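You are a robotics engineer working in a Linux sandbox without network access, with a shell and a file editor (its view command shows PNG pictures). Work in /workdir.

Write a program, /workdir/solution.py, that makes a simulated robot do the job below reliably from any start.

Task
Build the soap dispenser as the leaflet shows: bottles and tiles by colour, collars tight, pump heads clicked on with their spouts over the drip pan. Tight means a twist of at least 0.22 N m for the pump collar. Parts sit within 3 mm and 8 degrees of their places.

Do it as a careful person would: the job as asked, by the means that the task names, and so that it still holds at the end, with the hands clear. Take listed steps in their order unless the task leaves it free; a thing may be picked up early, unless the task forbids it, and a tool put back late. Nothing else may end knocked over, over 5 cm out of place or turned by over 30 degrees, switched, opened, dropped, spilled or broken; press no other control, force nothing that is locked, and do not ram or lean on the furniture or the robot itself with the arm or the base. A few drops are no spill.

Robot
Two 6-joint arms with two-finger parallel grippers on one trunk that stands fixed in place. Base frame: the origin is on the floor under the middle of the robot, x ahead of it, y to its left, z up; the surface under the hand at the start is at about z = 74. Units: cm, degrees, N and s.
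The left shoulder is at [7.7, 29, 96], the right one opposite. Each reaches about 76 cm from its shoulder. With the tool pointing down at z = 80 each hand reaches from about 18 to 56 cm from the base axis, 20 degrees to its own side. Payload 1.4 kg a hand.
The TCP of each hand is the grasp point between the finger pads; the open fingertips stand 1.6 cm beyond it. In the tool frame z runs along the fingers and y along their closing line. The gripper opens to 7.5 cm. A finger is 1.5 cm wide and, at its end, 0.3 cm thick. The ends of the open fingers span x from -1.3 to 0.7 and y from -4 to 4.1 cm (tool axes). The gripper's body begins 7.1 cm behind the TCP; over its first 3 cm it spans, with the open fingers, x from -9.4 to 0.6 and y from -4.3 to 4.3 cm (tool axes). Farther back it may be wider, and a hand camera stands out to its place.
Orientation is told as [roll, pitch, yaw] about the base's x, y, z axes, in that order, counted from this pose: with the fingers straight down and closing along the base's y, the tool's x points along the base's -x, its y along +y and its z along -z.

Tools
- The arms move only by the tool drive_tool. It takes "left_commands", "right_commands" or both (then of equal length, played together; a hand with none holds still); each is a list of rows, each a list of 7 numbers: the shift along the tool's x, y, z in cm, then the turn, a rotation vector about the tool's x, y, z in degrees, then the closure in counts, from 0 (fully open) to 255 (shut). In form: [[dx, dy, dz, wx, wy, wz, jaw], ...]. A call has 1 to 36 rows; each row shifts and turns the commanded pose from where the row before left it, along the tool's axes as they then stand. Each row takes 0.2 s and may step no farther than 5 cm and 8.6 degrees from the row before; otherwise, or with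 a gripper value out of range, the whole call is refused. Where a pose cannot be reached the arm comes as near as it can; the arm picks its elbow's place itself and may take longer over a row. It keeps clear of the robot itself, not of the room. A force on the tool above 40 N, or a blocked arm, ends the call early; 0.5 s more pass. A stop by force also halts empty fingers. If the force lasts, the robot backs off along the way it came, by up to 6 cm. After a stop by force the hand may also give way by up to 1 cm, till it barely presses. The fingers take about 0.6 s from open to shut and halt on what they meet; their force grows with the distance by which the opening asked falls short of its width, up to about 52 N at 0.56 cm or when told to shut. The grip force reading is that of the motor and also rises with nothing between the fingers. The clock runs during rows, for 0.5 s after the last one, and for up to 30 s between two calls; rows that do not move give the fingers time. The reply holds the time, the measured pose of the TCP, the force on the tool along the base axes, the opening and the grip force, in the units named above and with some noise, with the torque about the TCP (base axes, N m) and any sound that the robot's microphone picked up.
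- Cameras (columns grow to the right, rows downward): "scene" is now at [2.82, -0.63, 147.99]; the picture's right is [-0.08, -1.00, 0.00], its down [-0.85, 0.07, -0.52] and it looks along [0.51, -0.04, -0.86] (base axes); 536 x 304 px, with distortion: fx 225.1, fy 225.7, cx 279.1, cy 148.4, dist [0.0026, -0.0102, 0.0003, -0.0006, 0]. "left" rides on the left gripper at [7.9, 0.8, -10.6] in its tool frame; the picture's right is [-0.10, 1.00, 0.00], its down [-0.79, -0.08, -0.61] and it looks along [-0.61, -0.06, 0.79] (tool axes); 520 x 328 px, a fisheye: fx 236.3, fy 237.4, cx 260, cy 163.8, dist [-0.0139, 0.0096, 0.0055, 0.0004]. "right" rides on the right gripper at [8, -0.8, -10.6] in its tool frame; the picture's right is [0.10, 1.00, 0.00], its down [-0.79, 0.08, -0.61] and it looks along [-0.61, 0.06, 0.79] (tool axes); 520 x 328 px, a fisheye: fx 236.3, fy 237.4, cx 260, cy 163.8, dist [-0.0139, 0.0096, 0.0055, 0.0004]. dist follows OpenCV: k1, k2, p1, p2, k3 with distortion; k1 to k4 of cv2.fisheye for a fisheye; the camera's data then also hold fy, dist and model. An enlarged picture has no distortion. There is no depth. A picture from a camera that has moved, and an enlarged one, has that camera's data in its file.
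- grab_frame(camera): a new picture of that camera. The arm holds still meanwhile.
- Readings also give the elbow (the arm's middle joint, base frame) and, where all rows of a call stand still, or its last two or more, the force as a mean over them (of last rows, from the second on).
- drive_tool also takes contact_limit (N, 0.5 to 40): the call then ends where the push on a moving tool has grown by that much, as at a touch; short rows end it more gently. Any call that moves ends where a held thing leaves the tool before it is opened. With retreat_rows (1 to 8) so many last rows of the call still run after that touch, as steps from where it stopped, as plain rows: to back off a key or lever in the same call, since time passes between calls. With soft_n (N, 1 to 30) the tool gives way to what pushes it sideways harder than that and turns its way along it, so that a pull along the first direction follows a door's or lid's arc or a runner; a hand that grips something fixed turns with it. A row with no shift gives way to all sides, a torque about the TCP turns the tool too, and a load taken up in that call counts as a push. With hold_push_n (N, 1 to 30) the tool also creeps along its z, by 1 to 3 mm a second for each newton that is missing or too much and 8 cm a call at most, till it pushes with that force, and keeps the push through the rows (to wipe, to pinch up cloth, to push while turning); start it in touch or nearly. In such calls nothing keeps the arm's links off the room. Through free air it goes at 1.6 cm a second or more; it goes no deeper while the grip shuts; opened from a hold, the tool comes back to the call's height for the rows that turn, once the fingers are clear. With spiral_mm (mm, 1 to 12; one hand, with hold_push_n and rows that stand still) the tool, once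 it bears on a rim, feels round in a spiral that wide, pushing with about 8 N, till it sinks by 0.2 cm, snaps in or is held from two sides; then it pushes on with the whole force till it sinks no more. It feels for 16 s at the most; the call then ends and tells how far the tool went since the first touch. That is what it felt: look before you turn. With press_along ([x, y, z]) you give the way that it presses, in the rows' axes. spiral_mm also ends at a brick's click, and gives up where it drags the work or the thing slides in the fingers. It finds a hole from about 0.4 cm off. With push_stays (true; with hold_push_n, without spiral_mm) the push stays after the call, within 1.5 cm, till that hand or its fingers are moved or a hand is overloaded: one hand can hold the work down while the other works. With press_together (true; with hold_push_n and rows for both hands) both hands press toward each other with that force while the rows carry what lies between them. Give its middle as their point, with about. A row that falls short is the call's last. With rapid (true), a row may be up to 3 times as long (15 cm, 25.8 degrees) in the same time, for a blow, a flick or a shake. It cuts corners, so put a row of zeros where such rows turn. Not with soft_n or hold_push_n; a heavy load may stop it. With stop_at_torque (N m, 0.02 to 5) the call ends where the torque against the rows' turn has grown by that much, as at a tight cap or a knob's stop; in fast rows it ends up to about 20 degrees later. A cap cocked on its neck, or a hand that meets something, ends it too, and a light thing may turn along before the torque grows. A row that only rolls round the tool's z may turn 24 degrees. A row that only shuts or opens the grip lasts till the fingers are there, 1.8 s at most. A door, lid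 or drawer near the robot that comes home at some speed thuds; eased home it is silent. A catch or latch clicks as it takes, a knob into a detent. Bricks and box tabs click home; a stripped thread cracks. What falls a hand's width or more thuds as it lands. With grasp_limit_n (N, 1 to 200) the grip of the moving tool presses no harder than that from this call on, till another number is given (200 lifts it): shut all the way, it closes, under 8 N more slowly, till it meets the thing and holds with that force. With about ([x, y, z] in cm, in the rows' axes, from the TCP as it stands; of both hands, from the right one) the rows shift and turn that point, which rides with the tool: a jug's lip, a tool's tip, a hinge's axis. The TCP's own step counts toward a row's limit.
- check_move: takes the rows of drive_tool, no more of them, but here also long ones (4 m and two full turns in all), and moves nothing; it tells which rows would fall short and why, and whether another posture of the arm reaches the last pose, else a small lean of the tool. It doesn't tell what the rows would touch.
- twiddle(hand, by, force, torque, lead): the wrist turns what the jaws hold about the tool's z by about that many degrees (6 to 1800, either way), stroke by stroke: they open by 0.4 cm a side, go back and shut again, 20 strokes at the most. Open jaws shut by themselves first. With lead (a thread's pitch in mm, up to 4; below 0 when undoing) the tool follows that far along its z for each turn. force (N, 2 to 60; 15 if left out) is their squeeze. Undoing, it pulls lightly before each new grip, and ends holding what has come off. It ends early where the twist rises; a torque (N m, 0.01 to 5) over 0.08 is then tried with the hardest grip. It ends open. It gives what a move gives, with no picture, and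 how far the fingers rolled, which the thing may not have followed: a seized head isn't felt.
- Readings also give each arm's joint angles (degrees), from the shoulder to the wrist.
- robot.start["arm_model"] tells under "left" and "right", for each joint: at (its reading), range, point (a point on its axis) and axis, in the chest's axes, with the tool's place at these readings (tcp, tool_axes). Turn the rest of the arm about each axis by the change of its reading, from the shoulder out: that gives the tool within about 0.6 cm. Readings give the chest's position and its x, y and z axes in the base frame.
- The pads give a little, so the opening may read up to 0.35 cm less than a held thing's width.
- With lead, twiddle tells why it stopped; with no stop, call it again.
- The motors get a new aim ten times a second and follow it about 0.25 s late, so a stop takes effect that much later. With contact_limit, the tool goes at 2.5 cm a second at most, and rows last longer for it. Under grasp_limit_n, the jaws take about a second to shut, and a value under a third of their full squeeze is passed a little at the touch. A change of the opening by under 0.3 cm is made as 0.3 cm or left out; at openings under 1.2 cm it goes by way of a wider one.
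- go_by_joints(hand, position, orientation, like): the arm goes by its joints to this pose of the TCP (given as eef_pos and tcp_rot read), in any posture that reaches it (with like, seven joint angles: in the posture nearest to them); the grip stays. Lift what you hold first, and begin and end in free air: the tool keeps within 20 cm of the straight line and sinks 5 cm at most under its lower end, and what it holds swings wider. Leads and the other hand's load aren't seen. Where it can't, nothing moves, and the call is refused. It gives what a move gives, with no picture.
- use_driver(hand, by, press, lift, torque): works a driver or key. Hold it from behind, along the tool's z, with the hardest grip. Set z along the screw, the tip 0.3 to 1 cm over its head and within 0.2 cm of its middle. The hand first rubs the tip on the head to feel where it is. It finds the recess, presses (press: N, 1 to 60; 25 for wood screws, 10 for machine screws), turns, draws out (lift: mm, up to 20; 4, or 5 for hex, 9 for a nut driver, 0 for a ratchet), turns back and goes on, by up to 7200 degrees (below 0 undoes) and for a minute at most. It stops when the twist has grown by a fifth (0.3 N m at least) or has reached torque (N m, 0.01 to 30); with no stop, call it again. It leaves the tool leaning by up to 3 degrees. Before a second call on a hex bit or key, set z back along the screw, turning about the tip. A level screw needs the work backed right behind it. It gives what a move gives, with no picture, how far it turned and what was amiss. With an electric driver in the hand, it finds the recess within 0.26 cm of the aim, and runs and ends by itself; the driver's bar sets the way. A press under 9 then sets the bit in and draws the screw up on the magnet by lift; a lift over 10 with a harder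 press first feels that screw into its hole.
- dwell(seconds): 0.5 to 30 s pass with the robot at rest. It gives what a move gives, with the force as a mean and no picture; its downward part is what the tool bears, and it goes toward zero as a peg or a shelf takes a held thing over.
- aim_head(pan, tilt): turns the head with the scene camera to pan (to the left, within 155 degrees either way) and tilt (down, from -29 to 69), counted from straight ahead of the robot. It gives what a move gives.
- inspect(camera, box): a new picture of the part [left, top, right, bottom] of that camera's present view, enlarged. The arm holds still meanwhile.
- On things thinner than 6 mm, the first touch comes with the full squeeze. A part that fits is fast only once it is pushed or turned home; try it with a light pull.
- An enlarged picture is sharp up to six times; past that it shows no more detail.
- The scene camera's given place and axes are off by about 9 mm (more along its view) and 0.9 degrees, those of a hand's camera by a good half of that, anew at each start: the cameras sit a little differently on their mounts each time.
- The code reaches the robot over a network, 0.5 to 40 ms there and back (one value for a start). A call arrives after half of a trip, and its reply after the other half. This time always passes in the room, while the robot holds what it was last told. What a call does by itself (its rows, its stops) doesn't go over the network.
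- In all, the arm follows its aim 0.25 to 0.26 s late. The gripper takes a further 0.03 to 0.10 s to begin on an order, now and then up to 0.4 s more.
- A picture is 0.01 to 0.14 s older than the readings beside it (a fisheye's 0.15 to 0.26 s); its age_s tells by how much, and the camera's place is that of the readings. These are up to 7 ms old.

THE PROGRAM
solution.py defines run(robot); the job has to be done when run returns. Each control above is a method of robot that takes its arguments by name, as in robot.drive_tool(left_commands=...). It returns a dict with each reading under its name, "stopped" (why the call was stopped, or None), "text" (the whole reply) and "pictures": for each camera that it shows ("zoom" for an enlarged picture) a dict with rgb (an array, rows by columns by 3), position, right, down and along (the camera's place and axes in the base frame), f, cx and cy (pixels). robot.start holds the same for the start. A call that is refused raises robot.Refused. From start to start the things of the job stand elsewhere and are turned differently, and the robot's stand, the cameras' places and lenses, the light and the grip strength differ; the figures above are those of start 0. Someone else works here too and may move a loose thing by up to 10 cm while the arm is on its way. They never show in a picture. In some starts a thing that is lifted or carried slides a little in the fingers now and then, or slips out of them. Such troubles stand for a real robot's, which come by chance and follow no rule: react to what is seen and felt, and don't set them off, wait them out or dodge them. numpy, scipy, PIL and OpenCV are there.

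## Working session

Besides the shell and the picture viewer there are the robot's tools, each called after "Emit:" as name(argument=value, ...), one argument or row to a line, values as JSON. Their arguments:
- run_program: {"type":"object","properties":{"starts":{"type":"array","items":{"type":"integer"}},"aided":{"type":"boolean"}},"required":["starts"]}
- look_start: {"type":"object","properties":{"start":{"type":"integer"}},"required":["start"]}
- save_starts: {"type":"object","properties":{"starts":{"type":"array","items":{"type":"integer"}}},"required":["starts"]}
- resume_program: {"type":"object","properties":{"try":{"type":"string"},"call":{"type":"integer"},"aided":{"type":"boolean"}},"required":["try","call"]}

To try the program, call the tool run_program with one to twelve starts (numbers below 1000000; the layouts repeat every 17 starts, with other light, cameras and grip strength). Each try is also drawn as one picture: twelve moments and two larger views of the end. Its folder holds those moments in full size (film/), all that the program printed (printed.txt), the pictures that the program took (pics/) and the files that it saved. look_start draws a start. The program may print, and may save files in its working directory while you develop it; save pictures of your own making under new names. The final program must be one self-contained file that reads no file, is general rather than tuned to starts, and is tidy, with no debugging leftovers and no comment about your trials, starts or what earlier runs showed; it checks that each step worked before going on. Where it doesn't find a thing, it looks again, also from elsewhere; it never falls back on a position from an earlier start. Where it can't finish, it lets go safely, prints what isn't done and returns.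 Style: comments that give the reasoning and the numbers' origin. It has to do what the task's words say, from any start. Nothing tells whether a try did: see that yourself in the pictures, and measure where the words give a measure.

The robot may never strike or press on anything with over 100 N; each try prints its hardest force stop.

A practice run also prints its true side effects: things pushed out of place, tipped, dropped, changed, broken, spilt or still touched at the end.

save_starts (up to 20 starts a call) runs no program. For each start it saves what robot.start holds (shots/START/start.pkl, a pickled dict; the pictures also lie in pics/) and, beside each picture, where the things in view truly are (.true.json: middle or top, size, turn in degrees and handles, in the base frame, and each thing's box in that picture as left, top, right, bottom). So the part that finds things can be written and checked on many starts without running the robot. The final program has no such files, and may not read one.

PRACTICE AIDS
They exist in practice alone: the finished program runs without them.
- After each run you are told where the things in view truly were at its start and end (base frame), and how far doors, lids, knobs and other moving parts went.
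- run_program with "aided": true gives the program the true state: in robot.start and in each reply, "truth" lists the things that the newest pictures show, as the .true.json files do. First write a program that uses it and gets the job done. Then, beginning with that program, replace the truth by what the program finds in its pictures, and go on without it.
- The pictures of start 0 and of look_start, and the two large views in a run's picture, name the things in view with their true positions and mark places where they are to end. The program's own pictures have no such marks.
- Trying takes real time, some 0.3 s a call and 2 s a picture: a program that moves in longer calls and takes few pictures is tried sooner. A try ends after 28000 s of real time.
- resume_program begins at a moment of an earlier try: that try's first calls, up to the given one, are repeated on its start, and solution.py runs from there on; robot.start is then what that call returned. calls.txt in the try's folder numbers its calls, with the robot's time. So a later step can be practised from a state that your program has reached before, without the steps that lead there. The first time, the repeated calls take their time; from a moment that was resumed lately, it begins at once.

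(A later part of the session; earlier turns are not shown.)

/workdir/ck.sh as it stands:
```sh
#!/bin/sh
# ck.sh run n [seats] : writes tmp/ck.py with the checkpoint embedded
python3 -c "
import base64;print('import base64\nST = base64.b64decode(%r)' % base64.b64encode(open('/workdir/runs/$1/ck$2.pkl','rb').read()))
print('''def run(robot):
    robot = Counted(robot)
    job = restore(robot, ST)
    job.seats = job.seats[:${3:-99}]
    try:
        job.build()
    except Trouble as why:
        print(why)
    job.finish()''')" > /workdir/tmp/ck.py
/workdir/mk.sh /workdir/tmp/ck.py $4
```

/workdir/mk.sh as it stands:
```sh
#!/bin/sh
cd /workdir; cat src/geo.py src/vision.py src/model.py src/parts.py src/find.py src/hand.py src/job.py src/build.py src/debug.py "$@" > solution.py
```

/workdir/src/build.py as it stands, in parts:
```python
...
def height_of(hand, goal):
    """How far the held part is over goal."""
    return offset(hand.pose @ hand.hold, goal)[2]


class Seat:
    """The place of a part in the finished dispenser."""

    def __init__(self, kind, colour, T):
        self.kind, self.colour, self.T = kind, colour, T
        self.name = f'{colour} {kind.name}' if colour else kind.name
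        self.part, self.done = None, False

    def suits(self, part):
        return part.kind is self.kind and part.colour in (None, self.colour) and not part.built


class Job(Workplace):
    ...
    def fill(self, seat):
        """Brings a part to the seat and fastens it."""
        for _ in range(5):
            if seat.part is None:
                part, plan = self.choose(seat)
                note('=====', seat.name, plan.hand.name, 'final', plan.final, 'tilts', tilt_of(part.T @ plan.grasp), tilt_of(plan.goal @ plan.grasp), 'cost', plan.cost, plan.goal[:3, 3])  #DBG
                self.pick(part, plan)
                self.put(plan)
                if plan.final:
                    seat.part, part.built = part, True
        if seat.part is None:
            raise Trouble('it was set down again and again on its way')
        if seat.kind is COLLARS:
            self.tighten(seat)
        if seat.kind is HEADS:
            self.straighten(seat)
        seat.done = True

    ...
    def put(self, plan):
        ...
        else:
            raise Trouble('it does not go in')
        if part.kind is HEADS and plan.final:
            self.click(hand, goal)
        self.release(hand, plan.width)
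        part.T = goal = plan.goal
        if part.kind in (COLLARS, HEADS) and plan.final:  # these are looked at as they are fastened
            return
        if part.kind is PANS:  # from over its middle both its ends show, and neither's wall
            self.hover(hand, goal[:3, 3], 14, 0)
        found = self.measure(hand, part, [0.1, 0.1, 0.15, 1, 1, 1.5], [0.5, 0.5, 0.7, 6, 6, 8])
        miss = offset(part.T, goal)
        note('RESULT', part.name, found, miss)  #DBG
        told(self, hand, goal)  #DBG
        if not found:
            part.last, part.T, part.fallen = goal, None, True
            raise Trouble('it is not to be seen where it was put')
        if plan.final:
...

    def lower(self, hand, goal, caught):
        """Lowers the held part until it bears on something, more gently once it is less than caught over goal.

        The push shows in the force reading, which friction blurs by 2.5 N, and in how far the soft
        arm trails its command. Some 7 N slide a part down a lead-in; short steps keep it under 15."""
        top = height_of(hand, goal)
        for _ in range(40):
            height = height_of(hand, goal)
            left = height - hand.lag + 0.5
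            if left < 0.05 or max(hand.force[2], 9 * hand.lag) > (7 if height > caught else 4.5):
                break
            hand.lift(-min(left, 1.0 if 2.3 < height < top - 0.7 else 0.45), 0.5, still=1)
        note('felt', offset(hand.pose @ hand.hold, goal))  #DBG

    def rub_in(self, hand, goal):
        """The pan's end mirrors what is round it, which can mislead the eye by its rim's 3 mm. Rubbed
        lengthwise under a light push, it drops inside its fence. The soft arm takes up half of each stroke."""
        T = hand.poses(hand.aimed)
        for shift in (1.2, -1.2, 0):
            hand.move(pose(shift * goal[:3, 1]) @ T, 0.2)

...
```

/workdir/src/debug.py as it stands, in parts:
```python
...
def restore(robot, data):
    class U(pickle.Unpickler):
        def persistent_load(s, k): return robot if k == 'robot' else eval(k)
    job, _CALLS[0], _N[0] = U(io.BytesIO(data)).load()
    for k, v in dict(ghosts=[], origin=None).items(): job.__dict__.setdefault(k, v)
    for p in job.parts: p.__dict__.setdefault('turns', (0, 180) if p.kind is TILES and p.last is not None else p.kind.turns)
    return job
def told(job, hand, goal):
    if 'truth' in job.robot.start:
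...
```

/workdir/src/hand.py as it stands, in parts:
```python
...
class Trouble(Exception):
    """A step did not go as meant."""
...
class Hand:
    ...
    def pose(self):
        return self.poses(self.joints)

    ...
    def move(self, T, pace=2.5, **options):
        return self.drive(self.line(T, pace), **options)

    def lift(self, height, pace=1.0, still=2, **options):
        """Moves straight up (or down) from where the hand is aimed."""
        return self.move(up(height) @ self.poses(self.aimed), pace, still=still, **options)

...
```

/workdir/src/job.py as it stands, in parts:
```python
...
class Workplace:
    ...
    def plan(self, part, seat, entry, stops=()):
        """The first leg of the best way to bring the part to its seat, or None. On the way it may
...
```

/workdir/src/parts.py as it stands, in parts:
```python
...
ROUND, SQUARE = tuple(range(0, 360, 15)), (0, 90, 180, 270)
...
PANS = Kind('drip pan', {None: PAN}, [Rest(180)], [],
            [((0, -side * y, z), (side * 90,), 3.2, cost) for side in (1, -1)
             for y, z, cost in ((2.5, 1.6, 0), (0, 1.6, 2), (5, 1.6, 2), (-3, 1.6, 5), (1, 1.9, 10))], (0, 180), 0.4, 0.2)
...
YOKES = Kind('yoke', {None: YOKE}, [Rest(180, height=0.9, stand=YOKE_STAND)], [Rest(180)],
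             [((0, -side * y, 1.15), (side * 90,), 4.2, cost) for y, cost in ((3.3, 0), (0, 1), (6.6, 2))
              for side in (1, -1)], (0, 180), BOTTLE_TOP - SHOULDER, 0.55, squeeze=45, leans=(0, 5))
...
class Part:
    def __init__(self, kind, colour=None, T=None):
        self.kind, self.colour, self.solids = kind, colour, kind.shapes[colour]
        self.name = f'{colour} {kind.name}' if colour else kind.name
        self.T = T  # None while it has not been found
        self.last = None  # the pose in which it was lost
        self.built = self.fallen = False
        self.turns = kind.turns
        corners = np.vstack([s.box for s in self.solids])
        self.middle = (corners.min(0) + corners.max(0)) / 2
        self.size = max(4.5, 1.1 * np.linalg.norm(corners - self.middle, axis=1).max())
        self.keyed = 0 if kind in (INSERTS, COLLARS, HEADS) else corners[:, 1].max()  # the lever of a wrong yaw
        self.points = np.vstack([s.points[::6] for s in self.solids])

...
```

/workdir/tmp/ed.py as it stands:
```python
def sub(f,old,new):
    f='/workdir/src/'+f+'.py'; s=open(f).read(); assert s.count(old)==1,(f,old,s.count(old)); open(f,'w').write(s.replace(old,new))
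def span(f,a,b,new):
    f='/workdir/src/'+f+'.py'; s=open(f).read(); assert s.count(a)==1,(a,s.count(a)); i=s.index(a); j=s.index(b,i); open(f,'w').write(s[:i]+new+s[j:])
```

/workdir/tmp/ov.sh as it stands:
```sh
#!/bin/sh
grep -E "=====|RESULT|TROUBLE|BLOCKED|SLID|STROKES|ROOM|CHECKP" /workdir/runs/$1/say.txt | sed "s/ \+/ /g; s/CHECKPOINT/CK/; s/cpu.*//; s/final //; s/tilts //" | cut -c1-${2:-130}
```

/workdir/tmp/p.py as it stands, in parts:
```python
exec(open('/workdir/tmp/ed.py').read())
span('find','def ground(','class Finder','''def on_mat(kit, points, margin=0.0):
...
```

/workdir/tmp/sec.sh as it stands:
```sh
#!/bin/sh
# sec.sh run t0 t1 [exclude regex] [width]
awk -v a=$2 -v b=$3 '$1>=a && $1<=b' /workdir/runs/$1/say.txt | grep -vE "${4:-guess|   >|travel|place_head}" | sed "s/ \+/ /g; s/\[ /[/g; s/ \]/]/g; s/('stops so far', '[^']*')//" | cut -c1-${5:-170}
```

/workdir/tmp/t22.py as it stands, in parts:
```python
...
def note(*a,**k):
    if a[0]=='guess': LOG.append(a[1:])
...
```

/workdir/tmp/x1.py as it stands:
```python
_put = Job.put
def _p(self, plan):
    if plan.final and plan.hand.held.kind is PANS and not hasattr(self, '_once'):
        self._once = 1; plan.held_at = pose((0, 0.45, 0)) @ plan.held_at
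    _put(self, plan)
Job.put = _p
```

View /workdir/tmp/m.png

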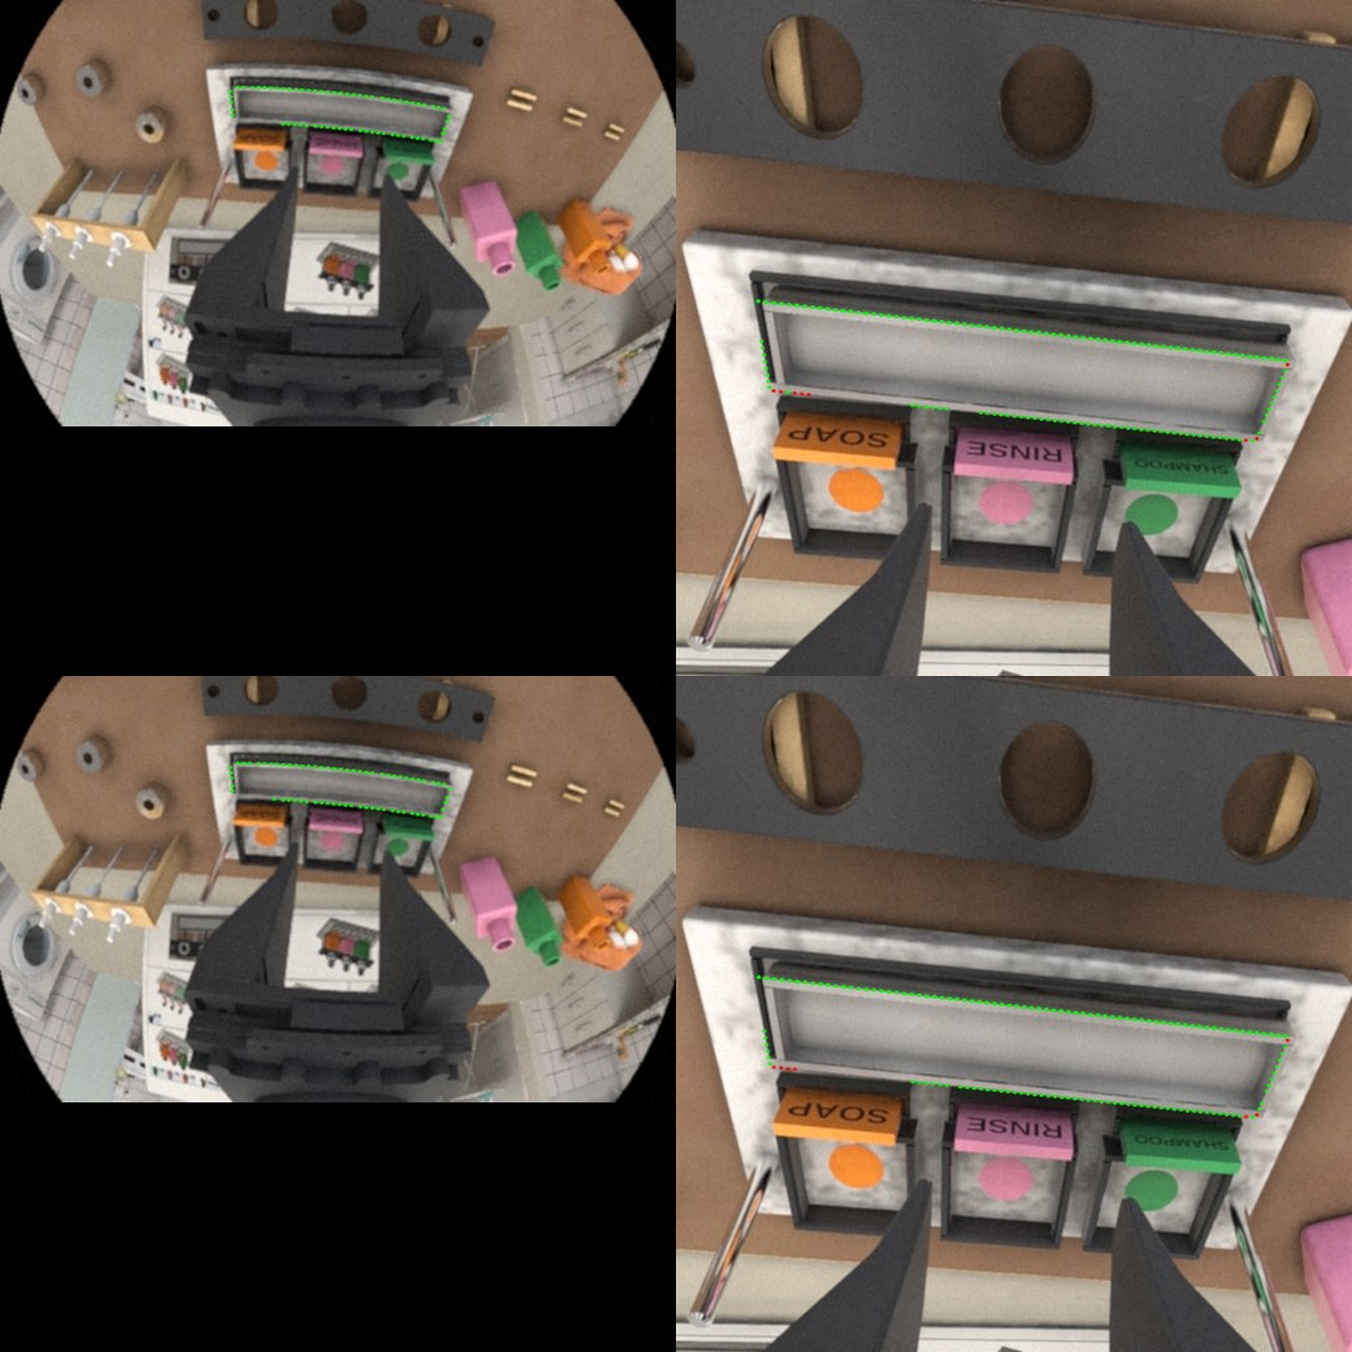

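```bash
cd /workdir && cat > tmp/e.py <<'E'
exec(open('/workdir/tmp/ed.py').read())
sub('build','(1.2, -1.2, 0)','(1.8, -1.8, 0)')
sub('build','''            hand.move(pose(shift * goal[:3, 1]) @ T, 0.2)''','''            hand.move(pose(shift * goal[:3, 1]) @ T, 0.25)''')
sub('build','''The soft arm takes up half of each stroke.''','''The soft arm takes up 1 cm of each stroke.''')
sub('build','''        if part.kind is PANS:  # from over its middle both its ends show, and neither's wall
''','''        if part.kind is PANS:  # only its long side tells how high each end is
''')
span('build','''        if plan.final:
            # The task allows''','''    def lower''','''        if plan.final:
            if not sits(part, miss):
                part.refusals += 1
                raise Trouble('it does not sit right')
            part.T = goal

''')
sub('build','''class Seat:''','''def sits(part, miss):
    """Whether a part that is seen so far off its seat has gone home. The task allows 3 mm and 8 degrees."""
    # A pan with one end on its fence is 3.8 mm too high there. Sight errs by up to half of that, so
    # a look that comes out the same again and again is believed less.
    if part.kind is PANS and miss[2] + part.keyed * abs(np.radians(miss[3])) > 0.22 + 0.08 * part.refusals:
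        return False
    # The yoke is hard to see among the bottles, but it cannot lie low unless it is in its place.
    return (np.linalg.norm(miss[:2]) < (0.5 if part.kind is YOKES else 0.33) and miss[2] < max(0.3, part.kind.caught)
            and np.linalg.norm(miss[3:5]) < 4 and (abs(miss[5]) < 5 or part.kind.turns is ROUND))


class Seat:''')
sub('parts','''        self.built = self.fallen = False
''','''        self.built = self.fallen = False
        self.refusals = 0  # how often it was put in and then seen not to sit
''')
sub('debug','''    return job
def told''','''    for p in job.parts: p.__dict__.setdefault('refusals', 0)
    return job
def told''')
E
python3 tmp/e.py; ./ck.sh 029_start21 149 4 tmp/x1.py
```

```text
(no output)
```

Emit:
resume_program(
  try="029_start21",
  call=149,
  aided=true,
)

```text
start 21: the program ran to its end; ended at 366 s after 81 calls; force stops 0; side effects: none; picture: runs/033_start21/film.png
truly, at the start (base frame, cm): green refill bottle middle [60.2, 23.7, 80.2], turned -121.0 degrees; green name tile middle [42.5, 12.4, 76.4], turned -90.0 degrees; pump insert middle [55.5, -25.5, 82.1], turned -90.0 degrees; pink refill bottle middle [56.1, 13.0, 80.2], turned 116.0 degrees; pink name tile middle [42.5, 28.0, 76.4], turned -90.0 degrees; pump insert middle [55.5, -31.0, 82.1], turned -90.0 degrees; orange refill bottle middle [56.7, 31.0, 80.2], turned -4.0 degrees; orange name tile middle [42.5, 20.2, 76.4], turned -90.0 degrees; pump insert middle [55.5, -36.5, 82.1], turned -90.0 degrees; black yoke middle [38.0, -5.0, 76.2], turned -90.0 degrees; steel drip pan middle [34.0, 20.0, 75.6], turned -90.0 degrees; pump collar middle [48.6, -23.8, 75.9], turned -113.0 degrees; pump head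 middle [31.5, -20.0, 75.8], turned -135.0 degrees; pump collar middle [42.7, -30.0, 75.9], turned -13.0 degrees; pump head middle [32.1, -32.4, 75.8], turned -14.0 degrees; pump collar middle [42.6, -41.3, 75.9], turned 150.0 degrees
truly, at the end (base frame, cm): green refill bottle middle [60.2, 23.7, 80.2], turned -121.0 degrees; green name tile middle [48.7, 1.5, 78.0], turned -90.0 degrees; pump insert middle [55.5, -25.5, 82.1], turned -90.0 degrees; pink refill bottle middle [56.1, 13.0, 80.2], turned 116.0 degrees; pink name tile middle [48.7, -5.0, 78.0], turned -90.0 degrees; pump insert middle [55.5, -31.0, 82.1], turned -90.0 degrees; orange refill bottle middle [56.7, 31.0, 80.2], turned -4.0 degrees; orange name tile middle [48.7, -11.6, 78.0], turned -91.0 degrees; pump insert middle [55.5, -36.5, 82.1], turned -90.0 degrees; black yoke middle [38.0, -5.0, 76.2], turned -90.0 degrees; steel drip pan middle [45.4, -5.0, 77.2], turned -90.0 degrees; pump collar middle [48.6, -23.8, 75.9], turned -113.0 degrees; pump head middle [31.5, -20.0, 75.8], turned -135.0 degrees; pump collar middle [42.7, -30.0, 75.9], turned -13.0 degrees; pump head middle [32.1, -32.4, 75.8], turned -14.0 degrees; pump collar middle [42.6, -41.3, 75.9], turned 150.0 degrees
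The dispenser is built.
```

```bash
cd /workdir && tmp/sec.sh 033_start21 319 905 "guess|place_head|locate|travel" 200 | cut -c1-170 | grep -A60 TRUTH | tail -40
```

```text
342 TRUTH [('steel drip pan', [45.4, -4.5, 78.1], -90.0, 1)] 
344 > r 2 [46.17 -6.36 79.15] lag [-0.04 -0.08 0.1] [-0.15 0.05 0.01] F [-0.3 -0.1 -0.1] M [-0.08 0. 0.01] w 3.13 30.6 
345 > r 2 [46.13 -6.34 78.85] lag [-0.04 -0.11 0.26] [-0.14 0.24 -0.04] F [0.1 -0.5 4.2] M [-0.05 0.06 0.] w 3.13 30.7 
346 > r 2 [46.12 -6.35 78.79] lag [-0.06 -0.11 0.53] [-0.12 0.24 -0.04] F [1.7 0.2 8.9] M [-0.02 0.18 0.04] w 3.13 30.6 
346 felt [-0.1 0.06 0.03 0.31 0.28 0.17] 
348 > r 9 [45.94 -5.43 78.61] lag [-0.12 -1.06 0.42] [-2.3 0.06 -0.03] F [-3.9 -5.9 8.1] M [0.04 0.04 0.08] w 3.13 30.2 
352 > r 16 [46.24 -7.13 78.51] lag [0.08 0.89 0.27] [2.23 -0.06 0.] F [-4.5 2.2 2.4] M [-0.12 0.05 -0.04] w 3.13 30.8 
354 > r 9 [46.07 -6.62 78.5] lag [-0.03 -0.37 0.34] [-0.61 -0.06 0.14] F [-3.5 -3.6 4.7] M [0.01 0.1 0.01] w 3.13 30.6 
355 > r 2 [46.05 -6.46 78.43] lag [-0.05 -0.21 0.15] [-0.61 -0.06 0.34] F [-3.66 -2.72 1.67] M [-0.05 0.05 0.02] w 4.03 0.0 
357 > r 6 [46.17 -6.29 82.11] lag [0.09 -0.14 -0.17] [-0.48 -0.02 0.21] F [1.37 0.92 -1.94] M [-0.01 -0.07 -0.01] w 4.03 0.0 
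361 > r 17 [43.7 -3.99 90.46] lag [0.01 0.05 -0.] [0.38 0.17 0.13] F [-3.42 -2.49 -1.47] M [0.04 -0.04 0.03] w 4.03 0.1 
361 fit drip pan [0.03 0.02 0.01 -0.06 -0.88 -0.07] [0.03 0.04 0.06 0.75 0.56 0.37] sup 0.91 0.79 score 0.62 270 [f114]
361 fit drip pan [0.16 0.52 -0.6 0.35 4.94 0.12] [0.08 0.09 0.12 1.36 0.72 0.84] sup 0.92 0.43 score 0.58 303 [f115]
361 RESULT drip pan True [0.05 0.02 0.01 -0.06 -0.88 -0.07] 
361 TRUTH [('steel drip pan', [45.4, -5.0, 77.2], -90.0, 0), ('pink name tile', [48.7, -5.0, 78.0], -90.0, 0)] 
366 > r 19 [26.95 -47.01 100.92] lag [-0.11 -0.06 -0.07] [-0.1 0.25 -0.13] F [3.03 -2.28 1.8] M [-0.03 -0.02 -0.03] w 4.03 0.0 
```

```bash
cd /workdir && tmp/ov.sh 029_start42 | tail -22; ./ck.sh 029_start42 753
```

```text
922 STROKES 5.96 right 28.0 10.0 (-60, 60) 
1059 RESULT collar True [-0. 0.02 0.01 -0.06 -0.81 -0. ] 1090.07 
1059 CK 691 green pump head 
1059 ===== green pump head right True 27.99 28.0 cost 6.64 [53.27 -4.13 89.1 ] 
1096 RESULT head True [ 0.01 0.04 0.24 0.14 -1.5 -0.02] 
1096 CK 725 pink pump head 
1096 ===== pink pump head right True 20.0 20.0 cost 6.66 [ 53.2 -10.73 89.1 ] 
1129 RESULT head True [ 0.08 0.04 0.05 0.13 -0.08 0.01] 
1129 CK 753 orange pump head 
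1164 TROUBLE orange pump head no hand can take it there 
1168 CK 758 orange pump head 
1200 TROUBLE orange pump head no hand can take it there 
1203 CK 763 orange pump head 
1235 TROUBLE orange pump head no hand can take it there 
1239 CK 768 orange pump head 
1272 TROUBLE orange pump head no hand can take it there 
1275 CK 773 orange pump head 
1275 ===== orange pump head right False 18.27 15.0 cost 15.27 [ 34.23 -11. 74.9 ] 
1305 SLID [-0.01 0.02 -0.08 1.19 -2.65 -4.13] 
1313 RESULT pump head True [ 0.08 0.08 -0.04 -0.68 0.22 0.19] 
1313 ===== orange pump head right True 19.29 20.0 cost 5.28 [ 53.14 -17.33 89.1 ] 
1348 RESULT head True [ 0.08 0. 0.07 -0.13 -1.2 -0.38] 
```

Emit:
resume_program(
  try="029_start42",
  call=753,
  aided=true,
)

```text
start 42: the program ran to its end; ended at 1226 s after 55 calls; force stops 0; side effects: none; picture: runs/034_start42/film.png
truly, at the start (base frame, cm): green refill bottle middle [49.4, 20.4, 80.2], turned -103.0 degrees; green name tile middle [42.5, 7.4, 76.4], turned -90.0 degrees; pump insert middle [55.5, -30.5, 82.1], turned -90.0 degrees; pink refill bottle middle [50.5, 8.5, 80.2], turned 116.0 degrees; pink name tile middle [42.5, 23.0, 76.4], turned -90.0 degrees; pump insert middle [55.5, -36.0, 82.1], turned -90.0 degrees; orange refill bottle middle [64.0, 26.3, 79.7], turned 129.0 degrees; orange name tile middle [42.5, 15.2, 76.4], turned -90.0 degrees; pump insert middle [55.5, -41.5, 82.1], turned -90.0 degrees; black yoke middle [38.0, -10.0, 76.2], turned -90.0 degrees; steel drip pan middle [33.3, 19.7, 75.6], turned 66.0 degrees; pump collar middle [46.3, -26.8, 75.9], turned 125.0 degrees; pump head middle [30.3, -26.7, 75.8], turned -9.0 degrees; pump collar middle [44.9,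 -34.9, 75.9], turned 77.0 degrees; pump head middle [35.9, -36.0, 75.8], turned -90.0 degrees; pump collar middle [39.6, -48.1, 75.9], turned -98.0 degrees
truly, at the end (base frame, cm): green refill bottle middle [52.5, -3.4, 81.8], turned -90.0 degrees; green name tile middle [48.8, -3.4, 78.0], turned -90.0 degrees; pump insert middle [52.5, -3.4, 83.7], turned -29.0 degrees; pink refill bottle middle [52.6, -10.0, 81.8], turned 89.0 degrees; pink name tile middle [48.8, -10.0, 78.0], turned -90.0 degrees; pump insert middle [52.6, -10.0, 83.7], turned -50.0 degrees; orange refill bottle middle [52.6, -16.6, 81.8], turned 89.0 degrees; orange name tile middle [48.8, -16.6, 78.0], turned -90.0 degrees; pump insert middle [52.6, -16.6, 83.7], turned -71.0 degrees; black yoke middle [52.5, -10.1, 84.9], turned -89.0 degrees; steel drip pan middle [45.5, -10.0, 77.2], turned 90.0 degrees; pump collar middle [52.6, -16.6, 86.6], turned -174.0 degrees; pump head middle [50.5, -10.0, 90.1], turned -90.0 degrees; pump collar middle [52.6, -10.0, 86.6], turned 66.0 degrees; pump head middle [50.4, -3.4, 90.3], turned -90.0 degrees; pump collar middle [52.5, -3.4, 86.6], turned -174.0 degrees
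The dispenser is built.
```

```bash
cd /workdir && tmp/ov.sh 034_start42 | tail -22
```

```text
0 CK 753 orange pump head 
0 ===== orange pump head right False 3.64 0.0 cost 19.23 [ 39.16 -23.09 74.9 ] 
1173 SLID [-0.17 -0.01 0.24 0.05 -9.02 -4.08] 
1182 RESULT pump head True [ 0.32 -0.01 -0.1 -1.15 -1.68 0.41] 
1182 ===== orange pump head right True 18.52 20.0 cost 5.44 [ 53.14 -17.33 89.1 ] 
1221 RESULT head True [ 0.08 0.01 0.06 0.51 -0.58 -0.12] 
```

```bash
cd /workdir && tmp/sec.sh 029_start42 1080 1097 "guess|place_head|locate|travel|fit" 230 | tail -18; echo;  tmp/sec.sh 029_start42 1115 1129 "guess|place_head|locate|travel|fit" 230 | tail -16; grep -h "RESULT head" runs/02[149]*/say.txt | awk '{gsub(/[\[\]]/," "); printf "%s ", $7}'
```

```text
1087 > r 2 [53.39 -4.18 91.68] lag [0.28 0.15 0.49] [0.61 -0.86 0.02] F [5. 2.5 7.9] M [0.02 0.01 -0.04] w 2.19 41.8 ('stops so far', 1) 
1087 felt [0.34 0.07 0.56 0.62 -0.86 -0.06] 
1087 click 7.9 0.56 
1088 > r 3 [53.41 -4.17 91.59] lag [0.29 0.18 0.69] [0.78 -1.12 0.02] F [3.92 1.88 9.6] M [0.03 -0.01 0.02] w 2.19 40.9 ('stops so far', 1) 
1088 click 9.6 0.47 
1090 > r 3 [53.4 -4.17 91.49] lag [0.26 0.22 0.89] [0.85 -1.22 0.13] F [2.21 1.64 11.35] M [-0.01 -0.04 -0.01] w 2.19 41.2 ('stops so far', 1) 
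1090 click 11.35 0.38 
1091 > r 3 [53.4 -4.17 91.39] lag [0.29 0.2 1.07] [0.91 -1.3 0.13] F [2.05 0.85 13.57] M [-0.02 -0.04 0.01] w 2.19 40.8 ('stops so far', 1) 
1091 click 13.57 0.27 
1092 > r 3 [53.41 -4.17 91.17] lag [0.3 0.19 1.11] [0.86 -1.21 0.13] F [0.77 0.31 11.68] M [-0.03 -0.03 0.] w 2.19 40.9 ('heard', 'snap') ('stops so far', 1) 
1092 click 11.68 0.06 snap 
1094 > r 5 [53.18 -4.3 91.32] lag [0.03 0.12 0.33] [0.4 -0.34 0.08] F [-8.51 -4.79 -2.48] M [0.04 -0.07 0.01] w 2.19 40.9 ('stops so far', 1) 
1094 > r 2 [53.1 -4.31 91.08] lag [-0.04 0.05 0.01] [0.25 0.04 0.12] F [1.37 0.88 -0.02] M [0.01 0.04 0.] w 3.08 0.1 ('stops so far', 1) 
1096 > r 6 [53.09 -4.34 95.02] lag [-0. -0.02 0.02] [0.32 -0.22 0.08] F [0.02 0.48 0.18] M [0.01 0.01 -0.03] w 3.08 0.1 ('stops so far', 1) 
1096 RESULT head True [0.01 0.04 0.24 0.14 -1.5 -0.02] 
1096 TRUTH [('pump collar', [52.5, -3.4, 86.6], -174.0, 0), ('pump head', [50.4, -3.4, 90.2], -90.0, 1)] 
1096 CHECKPOINT 725 pink pump head cpu 247.38 
1096 ===== pink pump head right final True tilts 20.0 20.0 cost 6.66 [53.2 -10.73 89.1] 

1120 felt [0.1 0.05 0.56 0.26 -0.53 -0.22] 
1120 click 7.7 0.56 
1121 > r 3 [53.11 -10.73 91.65] lag [0.1 -0.02 0.61] [0.31 -0.68 -0.37] F [4.25 2.35 9.51] M [-0.02 -0.03 -0.03] w 2.16 41.5 ('stops so far', 1) 
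1121 click 9.51 0.44 
1122 > r 3 [53.12 -10.73 91.52] lag [0.09 0.03 0.78] [0.33 -0.79 -0.27] F [2.23 1.38 11.39] M [0. -0.04 -0.02] w 2.16 41.2 ('stops so far', 1) 
1122 click 11.39 0.32 
1124 > r 3 [53.11 -10.73 91.45] lag [0.08 0.01 1.] [0.5 -1.08 -0.24] F [2.08 1.17 12.86] M [0.01 -0.03 0.01] w 2.16 41.8 ('stops so far', 1) 
1124 click 12.86 0.25 
1125 > r 3 [53.13 -10.71 91.11] lag [0.11 0.04 0.93] [0.46 -0.89 -0.24] F [-2.35 -0.77 10.15] M [0. -0.04 0.] w 2.16 40.6 ('heard', 'snap') ('stops so far', 1) 
1125 click 10.15 -0.09 snap 
1126 > r 4 [53.12 -10.72 91.21] lag [0.11 0. 0.32] [0.29 -0.57 -0.27] F [-8.74 -3.68 -1.] M [0.01 -0.08 -0.01] w 2.16 40.8 ('stops so far', 1) 
1127 > r 2 [53.12 -10.76 91.26] lag [0.11 -0.04 0.33] [0.39 -0.55 0.06] F [-3.55 -1.17 0.49] M [0.02 -0.03 0.02] w 3.06 0.1 ('stops so far', 1) 
1129 > r 6 [53.03 -10.8 95.11] lag [0.01 -0.09 0.17] [0.21 -0.19 0.13] F [-4.64 -1.8 -1.52] M [0. -0.02 0.01] w 3.06 0.1 ('stops so far', 1) 
1129 RESULT head True [0.08 0.04 0.05 0.13 -0.08 0.01] 
1129 TRUTH [('pump collar', [52.6, -10.0, 86.6], 66.0, 0), ('pump head', [50.5, -10.0, 90.1], -90.0, 0)] 
1129 CHECKPOINT 753 orange pump head cpu 252.67 
0.09 0.07 0.14 0.04 -0.04 0.2 0.14 0.17 0.05 -0.02 0.15 0.09 0.14 0.06 0.11 0.17 0.07 -0.01 0.08 0.06 0.1 -0.06 0.04 0.2 0.08 0.08 0.02 0.06 0.13 0.08 0.12 0. 0.1 0.02 0.1 0.1 0.05 -0. 0.05 0.17 0.07 0.24 0.05 0.07 0.08 0.03 0.16 
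```

```bash
cd /workdir && cat > tmp/x2.py <<'E'
def click(self, hand, goal):
    for _ in range(9):
        note('click', hand.force[2], height_of(hand, goal), hand.heard)
        if 'snap' in hand.heard or 'click' in hand.heard or hand.force[2] > 31:
            break
        hand.lift(-0.3, 0.3)
    told(self, hand, goal)
    for _ in range(2):
        hand.lift(-0.3, 0.3)
        note('click more', hand.force[2], height_of(hand, goal), hand.heard)
        told(self, hand, goal)
    hand.lift(max(0.0, hand.lag - 0.2), 0.4)
Job.click = click
E
./ck.sh 029_start42 691 16 tmp/x2.py
```

```text
(no output)
```

Emit:
resume_program(
  try="029_start42",
  call=691,
  aided=true,
)

```text
start 42: the program ran to its end; ended at 1144 s after 70 calls; force stops 0; side effects: none; picture: runs/035_start42/film.png
truly, at the start (base frame, cm): green refill bottle middle [49.4, 20.4, 80.2], turned -103.0 degrees; green name tile middle [42.5, 7.4, 76.4], turned -90.0 degrees; pump insert middle [55.5, -30.5, 82.1], turned -90.0 degrees; pink refill bottle middle [50.5, 8.5, 80.2], turned 116.0 degrees; pink name tile middle [42.5, 23.0, 76.4], turned -90.0 degrees; pump insert middle [55.5, -36.0, 82.1], turned -90.0 degrees; orange refill bottle middle [64.0, 26.3, 79.7], turned 129.0 degrees; orange name tile middle [42.5, 15.2, 76.4], turned -90.0 degrees; pump insert middle [55.5, -41.5, 82.1], turned -90.0 degrees; black yoke middle [38.0, -10.0, 76.2], turned -90.0 degrees; steel drip pan middle [33.3, 19.7, 75.6], turned 66.0 degrees; pump collar middle [46.3, -26.8, 75.9], turned 125.0 degrees; pump head middle [30.3, -26.7, 75.8], turned -9.0 degrees; pump collar middle [44.9, -34.9, 75.9], turned 77.0 degrees; pump head middle [35.9, -36.0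, 75.8], turned -90.0 degrees; pump collar middle [39.6, -48.1, 75.9], turned -98.0 degrees
truly, at the end (base frame, cm): green refill bottle middle [52.6, -3.4, 81.8], turned -90.0 degrees; green name tile middle [48.8, -3.4, 78.0], turned -90.0 degrees; pump insert middle [52.6, -3.3, 83.7], turned -29.0 degrees; pink refill bottle middle [52.6, -10.0, 81.8], turned 89.0 degrees; pink name tile middle [48.8, -10.0, 78.0], turned -90.0 degrees; pump insert middle [52.7, -10.0, 83.7], turned -49.0 degrees; orange refill bottle middle [52.6, -16.6, 81.8], turned 89.0 degrees; orange name tile middle [48.8, -16.6, 78.0], turned -90.0 degrees; pump insert middle [52.6, -16.6, 83.7], turned -71.0 degrees; black yoke middle [52.6, -10.1, 84.9], turned -89.0 degrees; steel drip pan middle [45.5, -10.0, 77.2], turned 90.0 degrees; pump collar middle [52.6, -16.6, 86.6], turned -174.0 degrees; pump head middle [50.5, -3.4, 90.1], turned -89.0 degrees; pump collar middle [52.6, -10.0, 86.6], turned 66.0 degrees; pump head middle [50.5, -10.0, 90.1], turned -89.0 degrees; pump collar middle [52.6, -3.4, 86.6], turned -174.0 degrees
The dispenser is built.
```

```bash
cd /workdir && grep -E "click|TRUTH|RESULT|felt" runs/035_start42/say.txt | cut -c1-170
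```

```text
1083 TRUTH [('pump head', [50.6, -3.5, 91.4], -90.0, 0), ('pump head', [35.9, -36.0, 75.8], -90.0, 0)] 
1086 felt [ 0.28  0.07  0.62  0.45 -1.13 -0.21] 
1086 click 7.5 0.62  
1088 click 10.1 0.53  
1089 click 11.89 0.36  
1090 click 11.72 0.14  
1091 click 10.84 -0.05 snap 
1091 TRUTH [('pump head', [50.8, -3.3, 90.2], -89.0, 1), ('pump head', [35.9, -36.0, 75.8], -90.0, 0)] 
1092 click more 15.66 -0.14 snap 
1092 TRUTH [('pump head', [50.8, -3.3, 90.2], -89.0, 1), ('pump head', [35.9, -36.0, 75.8], -90.0, 0)] 
1094 click more 18.78 -0.15 snap 
1094 TRUTH [('pump head', [50.8, -3.3, 90.2], -89.0, 1), ('pump head', [35.9, -36.0, 75.8], -90.0, 0)] 
1098 RESULT head True [0.01 0.07 0.14 0.01 0.1  0.78] 
1098 TRUTH [('pump collar', [52.6, -3.4, 86.6], -174.0, 0), ('pump head', [50.5, -3.4, 90.1], -89.0, 1)] 
1123 TRUTH [('pump head', [50.5, -10.0, 91.5], -89.0, 0), ('pump head', [50.5, -3.4, 90.1], -89.0, 1)] 
1127 felt [ 0.08  0.05  0.51  0.34 -0.52 -0.03] 
1127 click 6.9 0.51  
1128 click 10.25 0.39  
1129 click 12.26 0.28  
1130 click 12.31 0.14  
1131 click 13.25 -0.17 snap 
1131 TRUTH [('pump head', [50.6, -10.0, 90.1], -89.0, 1), ('pump head', [50.5, -3.4, 90.1], -89.0, 1)] 
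1132 click more 16.62 -0.25 snap 
1132 TRUTH [('pump head', [50.6, -10.0, 90.1], -89.0, 1), ('pump head', [50.5, -3.4, 90.1], -89.0, 1)] 
1134 click more 19.15 -0.29 snap 
1134 TRUTH [('pump head', [50.6, -10.0, 90.1], -89.0, 1), ('pump head', [50.5, -3.4, 90.1], -89.0, 1)] 
1138 RESULT head True [ 0.08  0.04  0.07  0.07 -0.33  0.44] 
1138 TRUTH [('pump collar', [52.6, -10.0, 86.6], 66.0, 0), ('pump head', [50.5, -10.0, 90.1], -89.0, 1)] 
```

```bash
cd /workdir && ./mk.sh && python3 -c "import ast;ast.parse(open('solution.py').read())"
```

```text
(no output)
```

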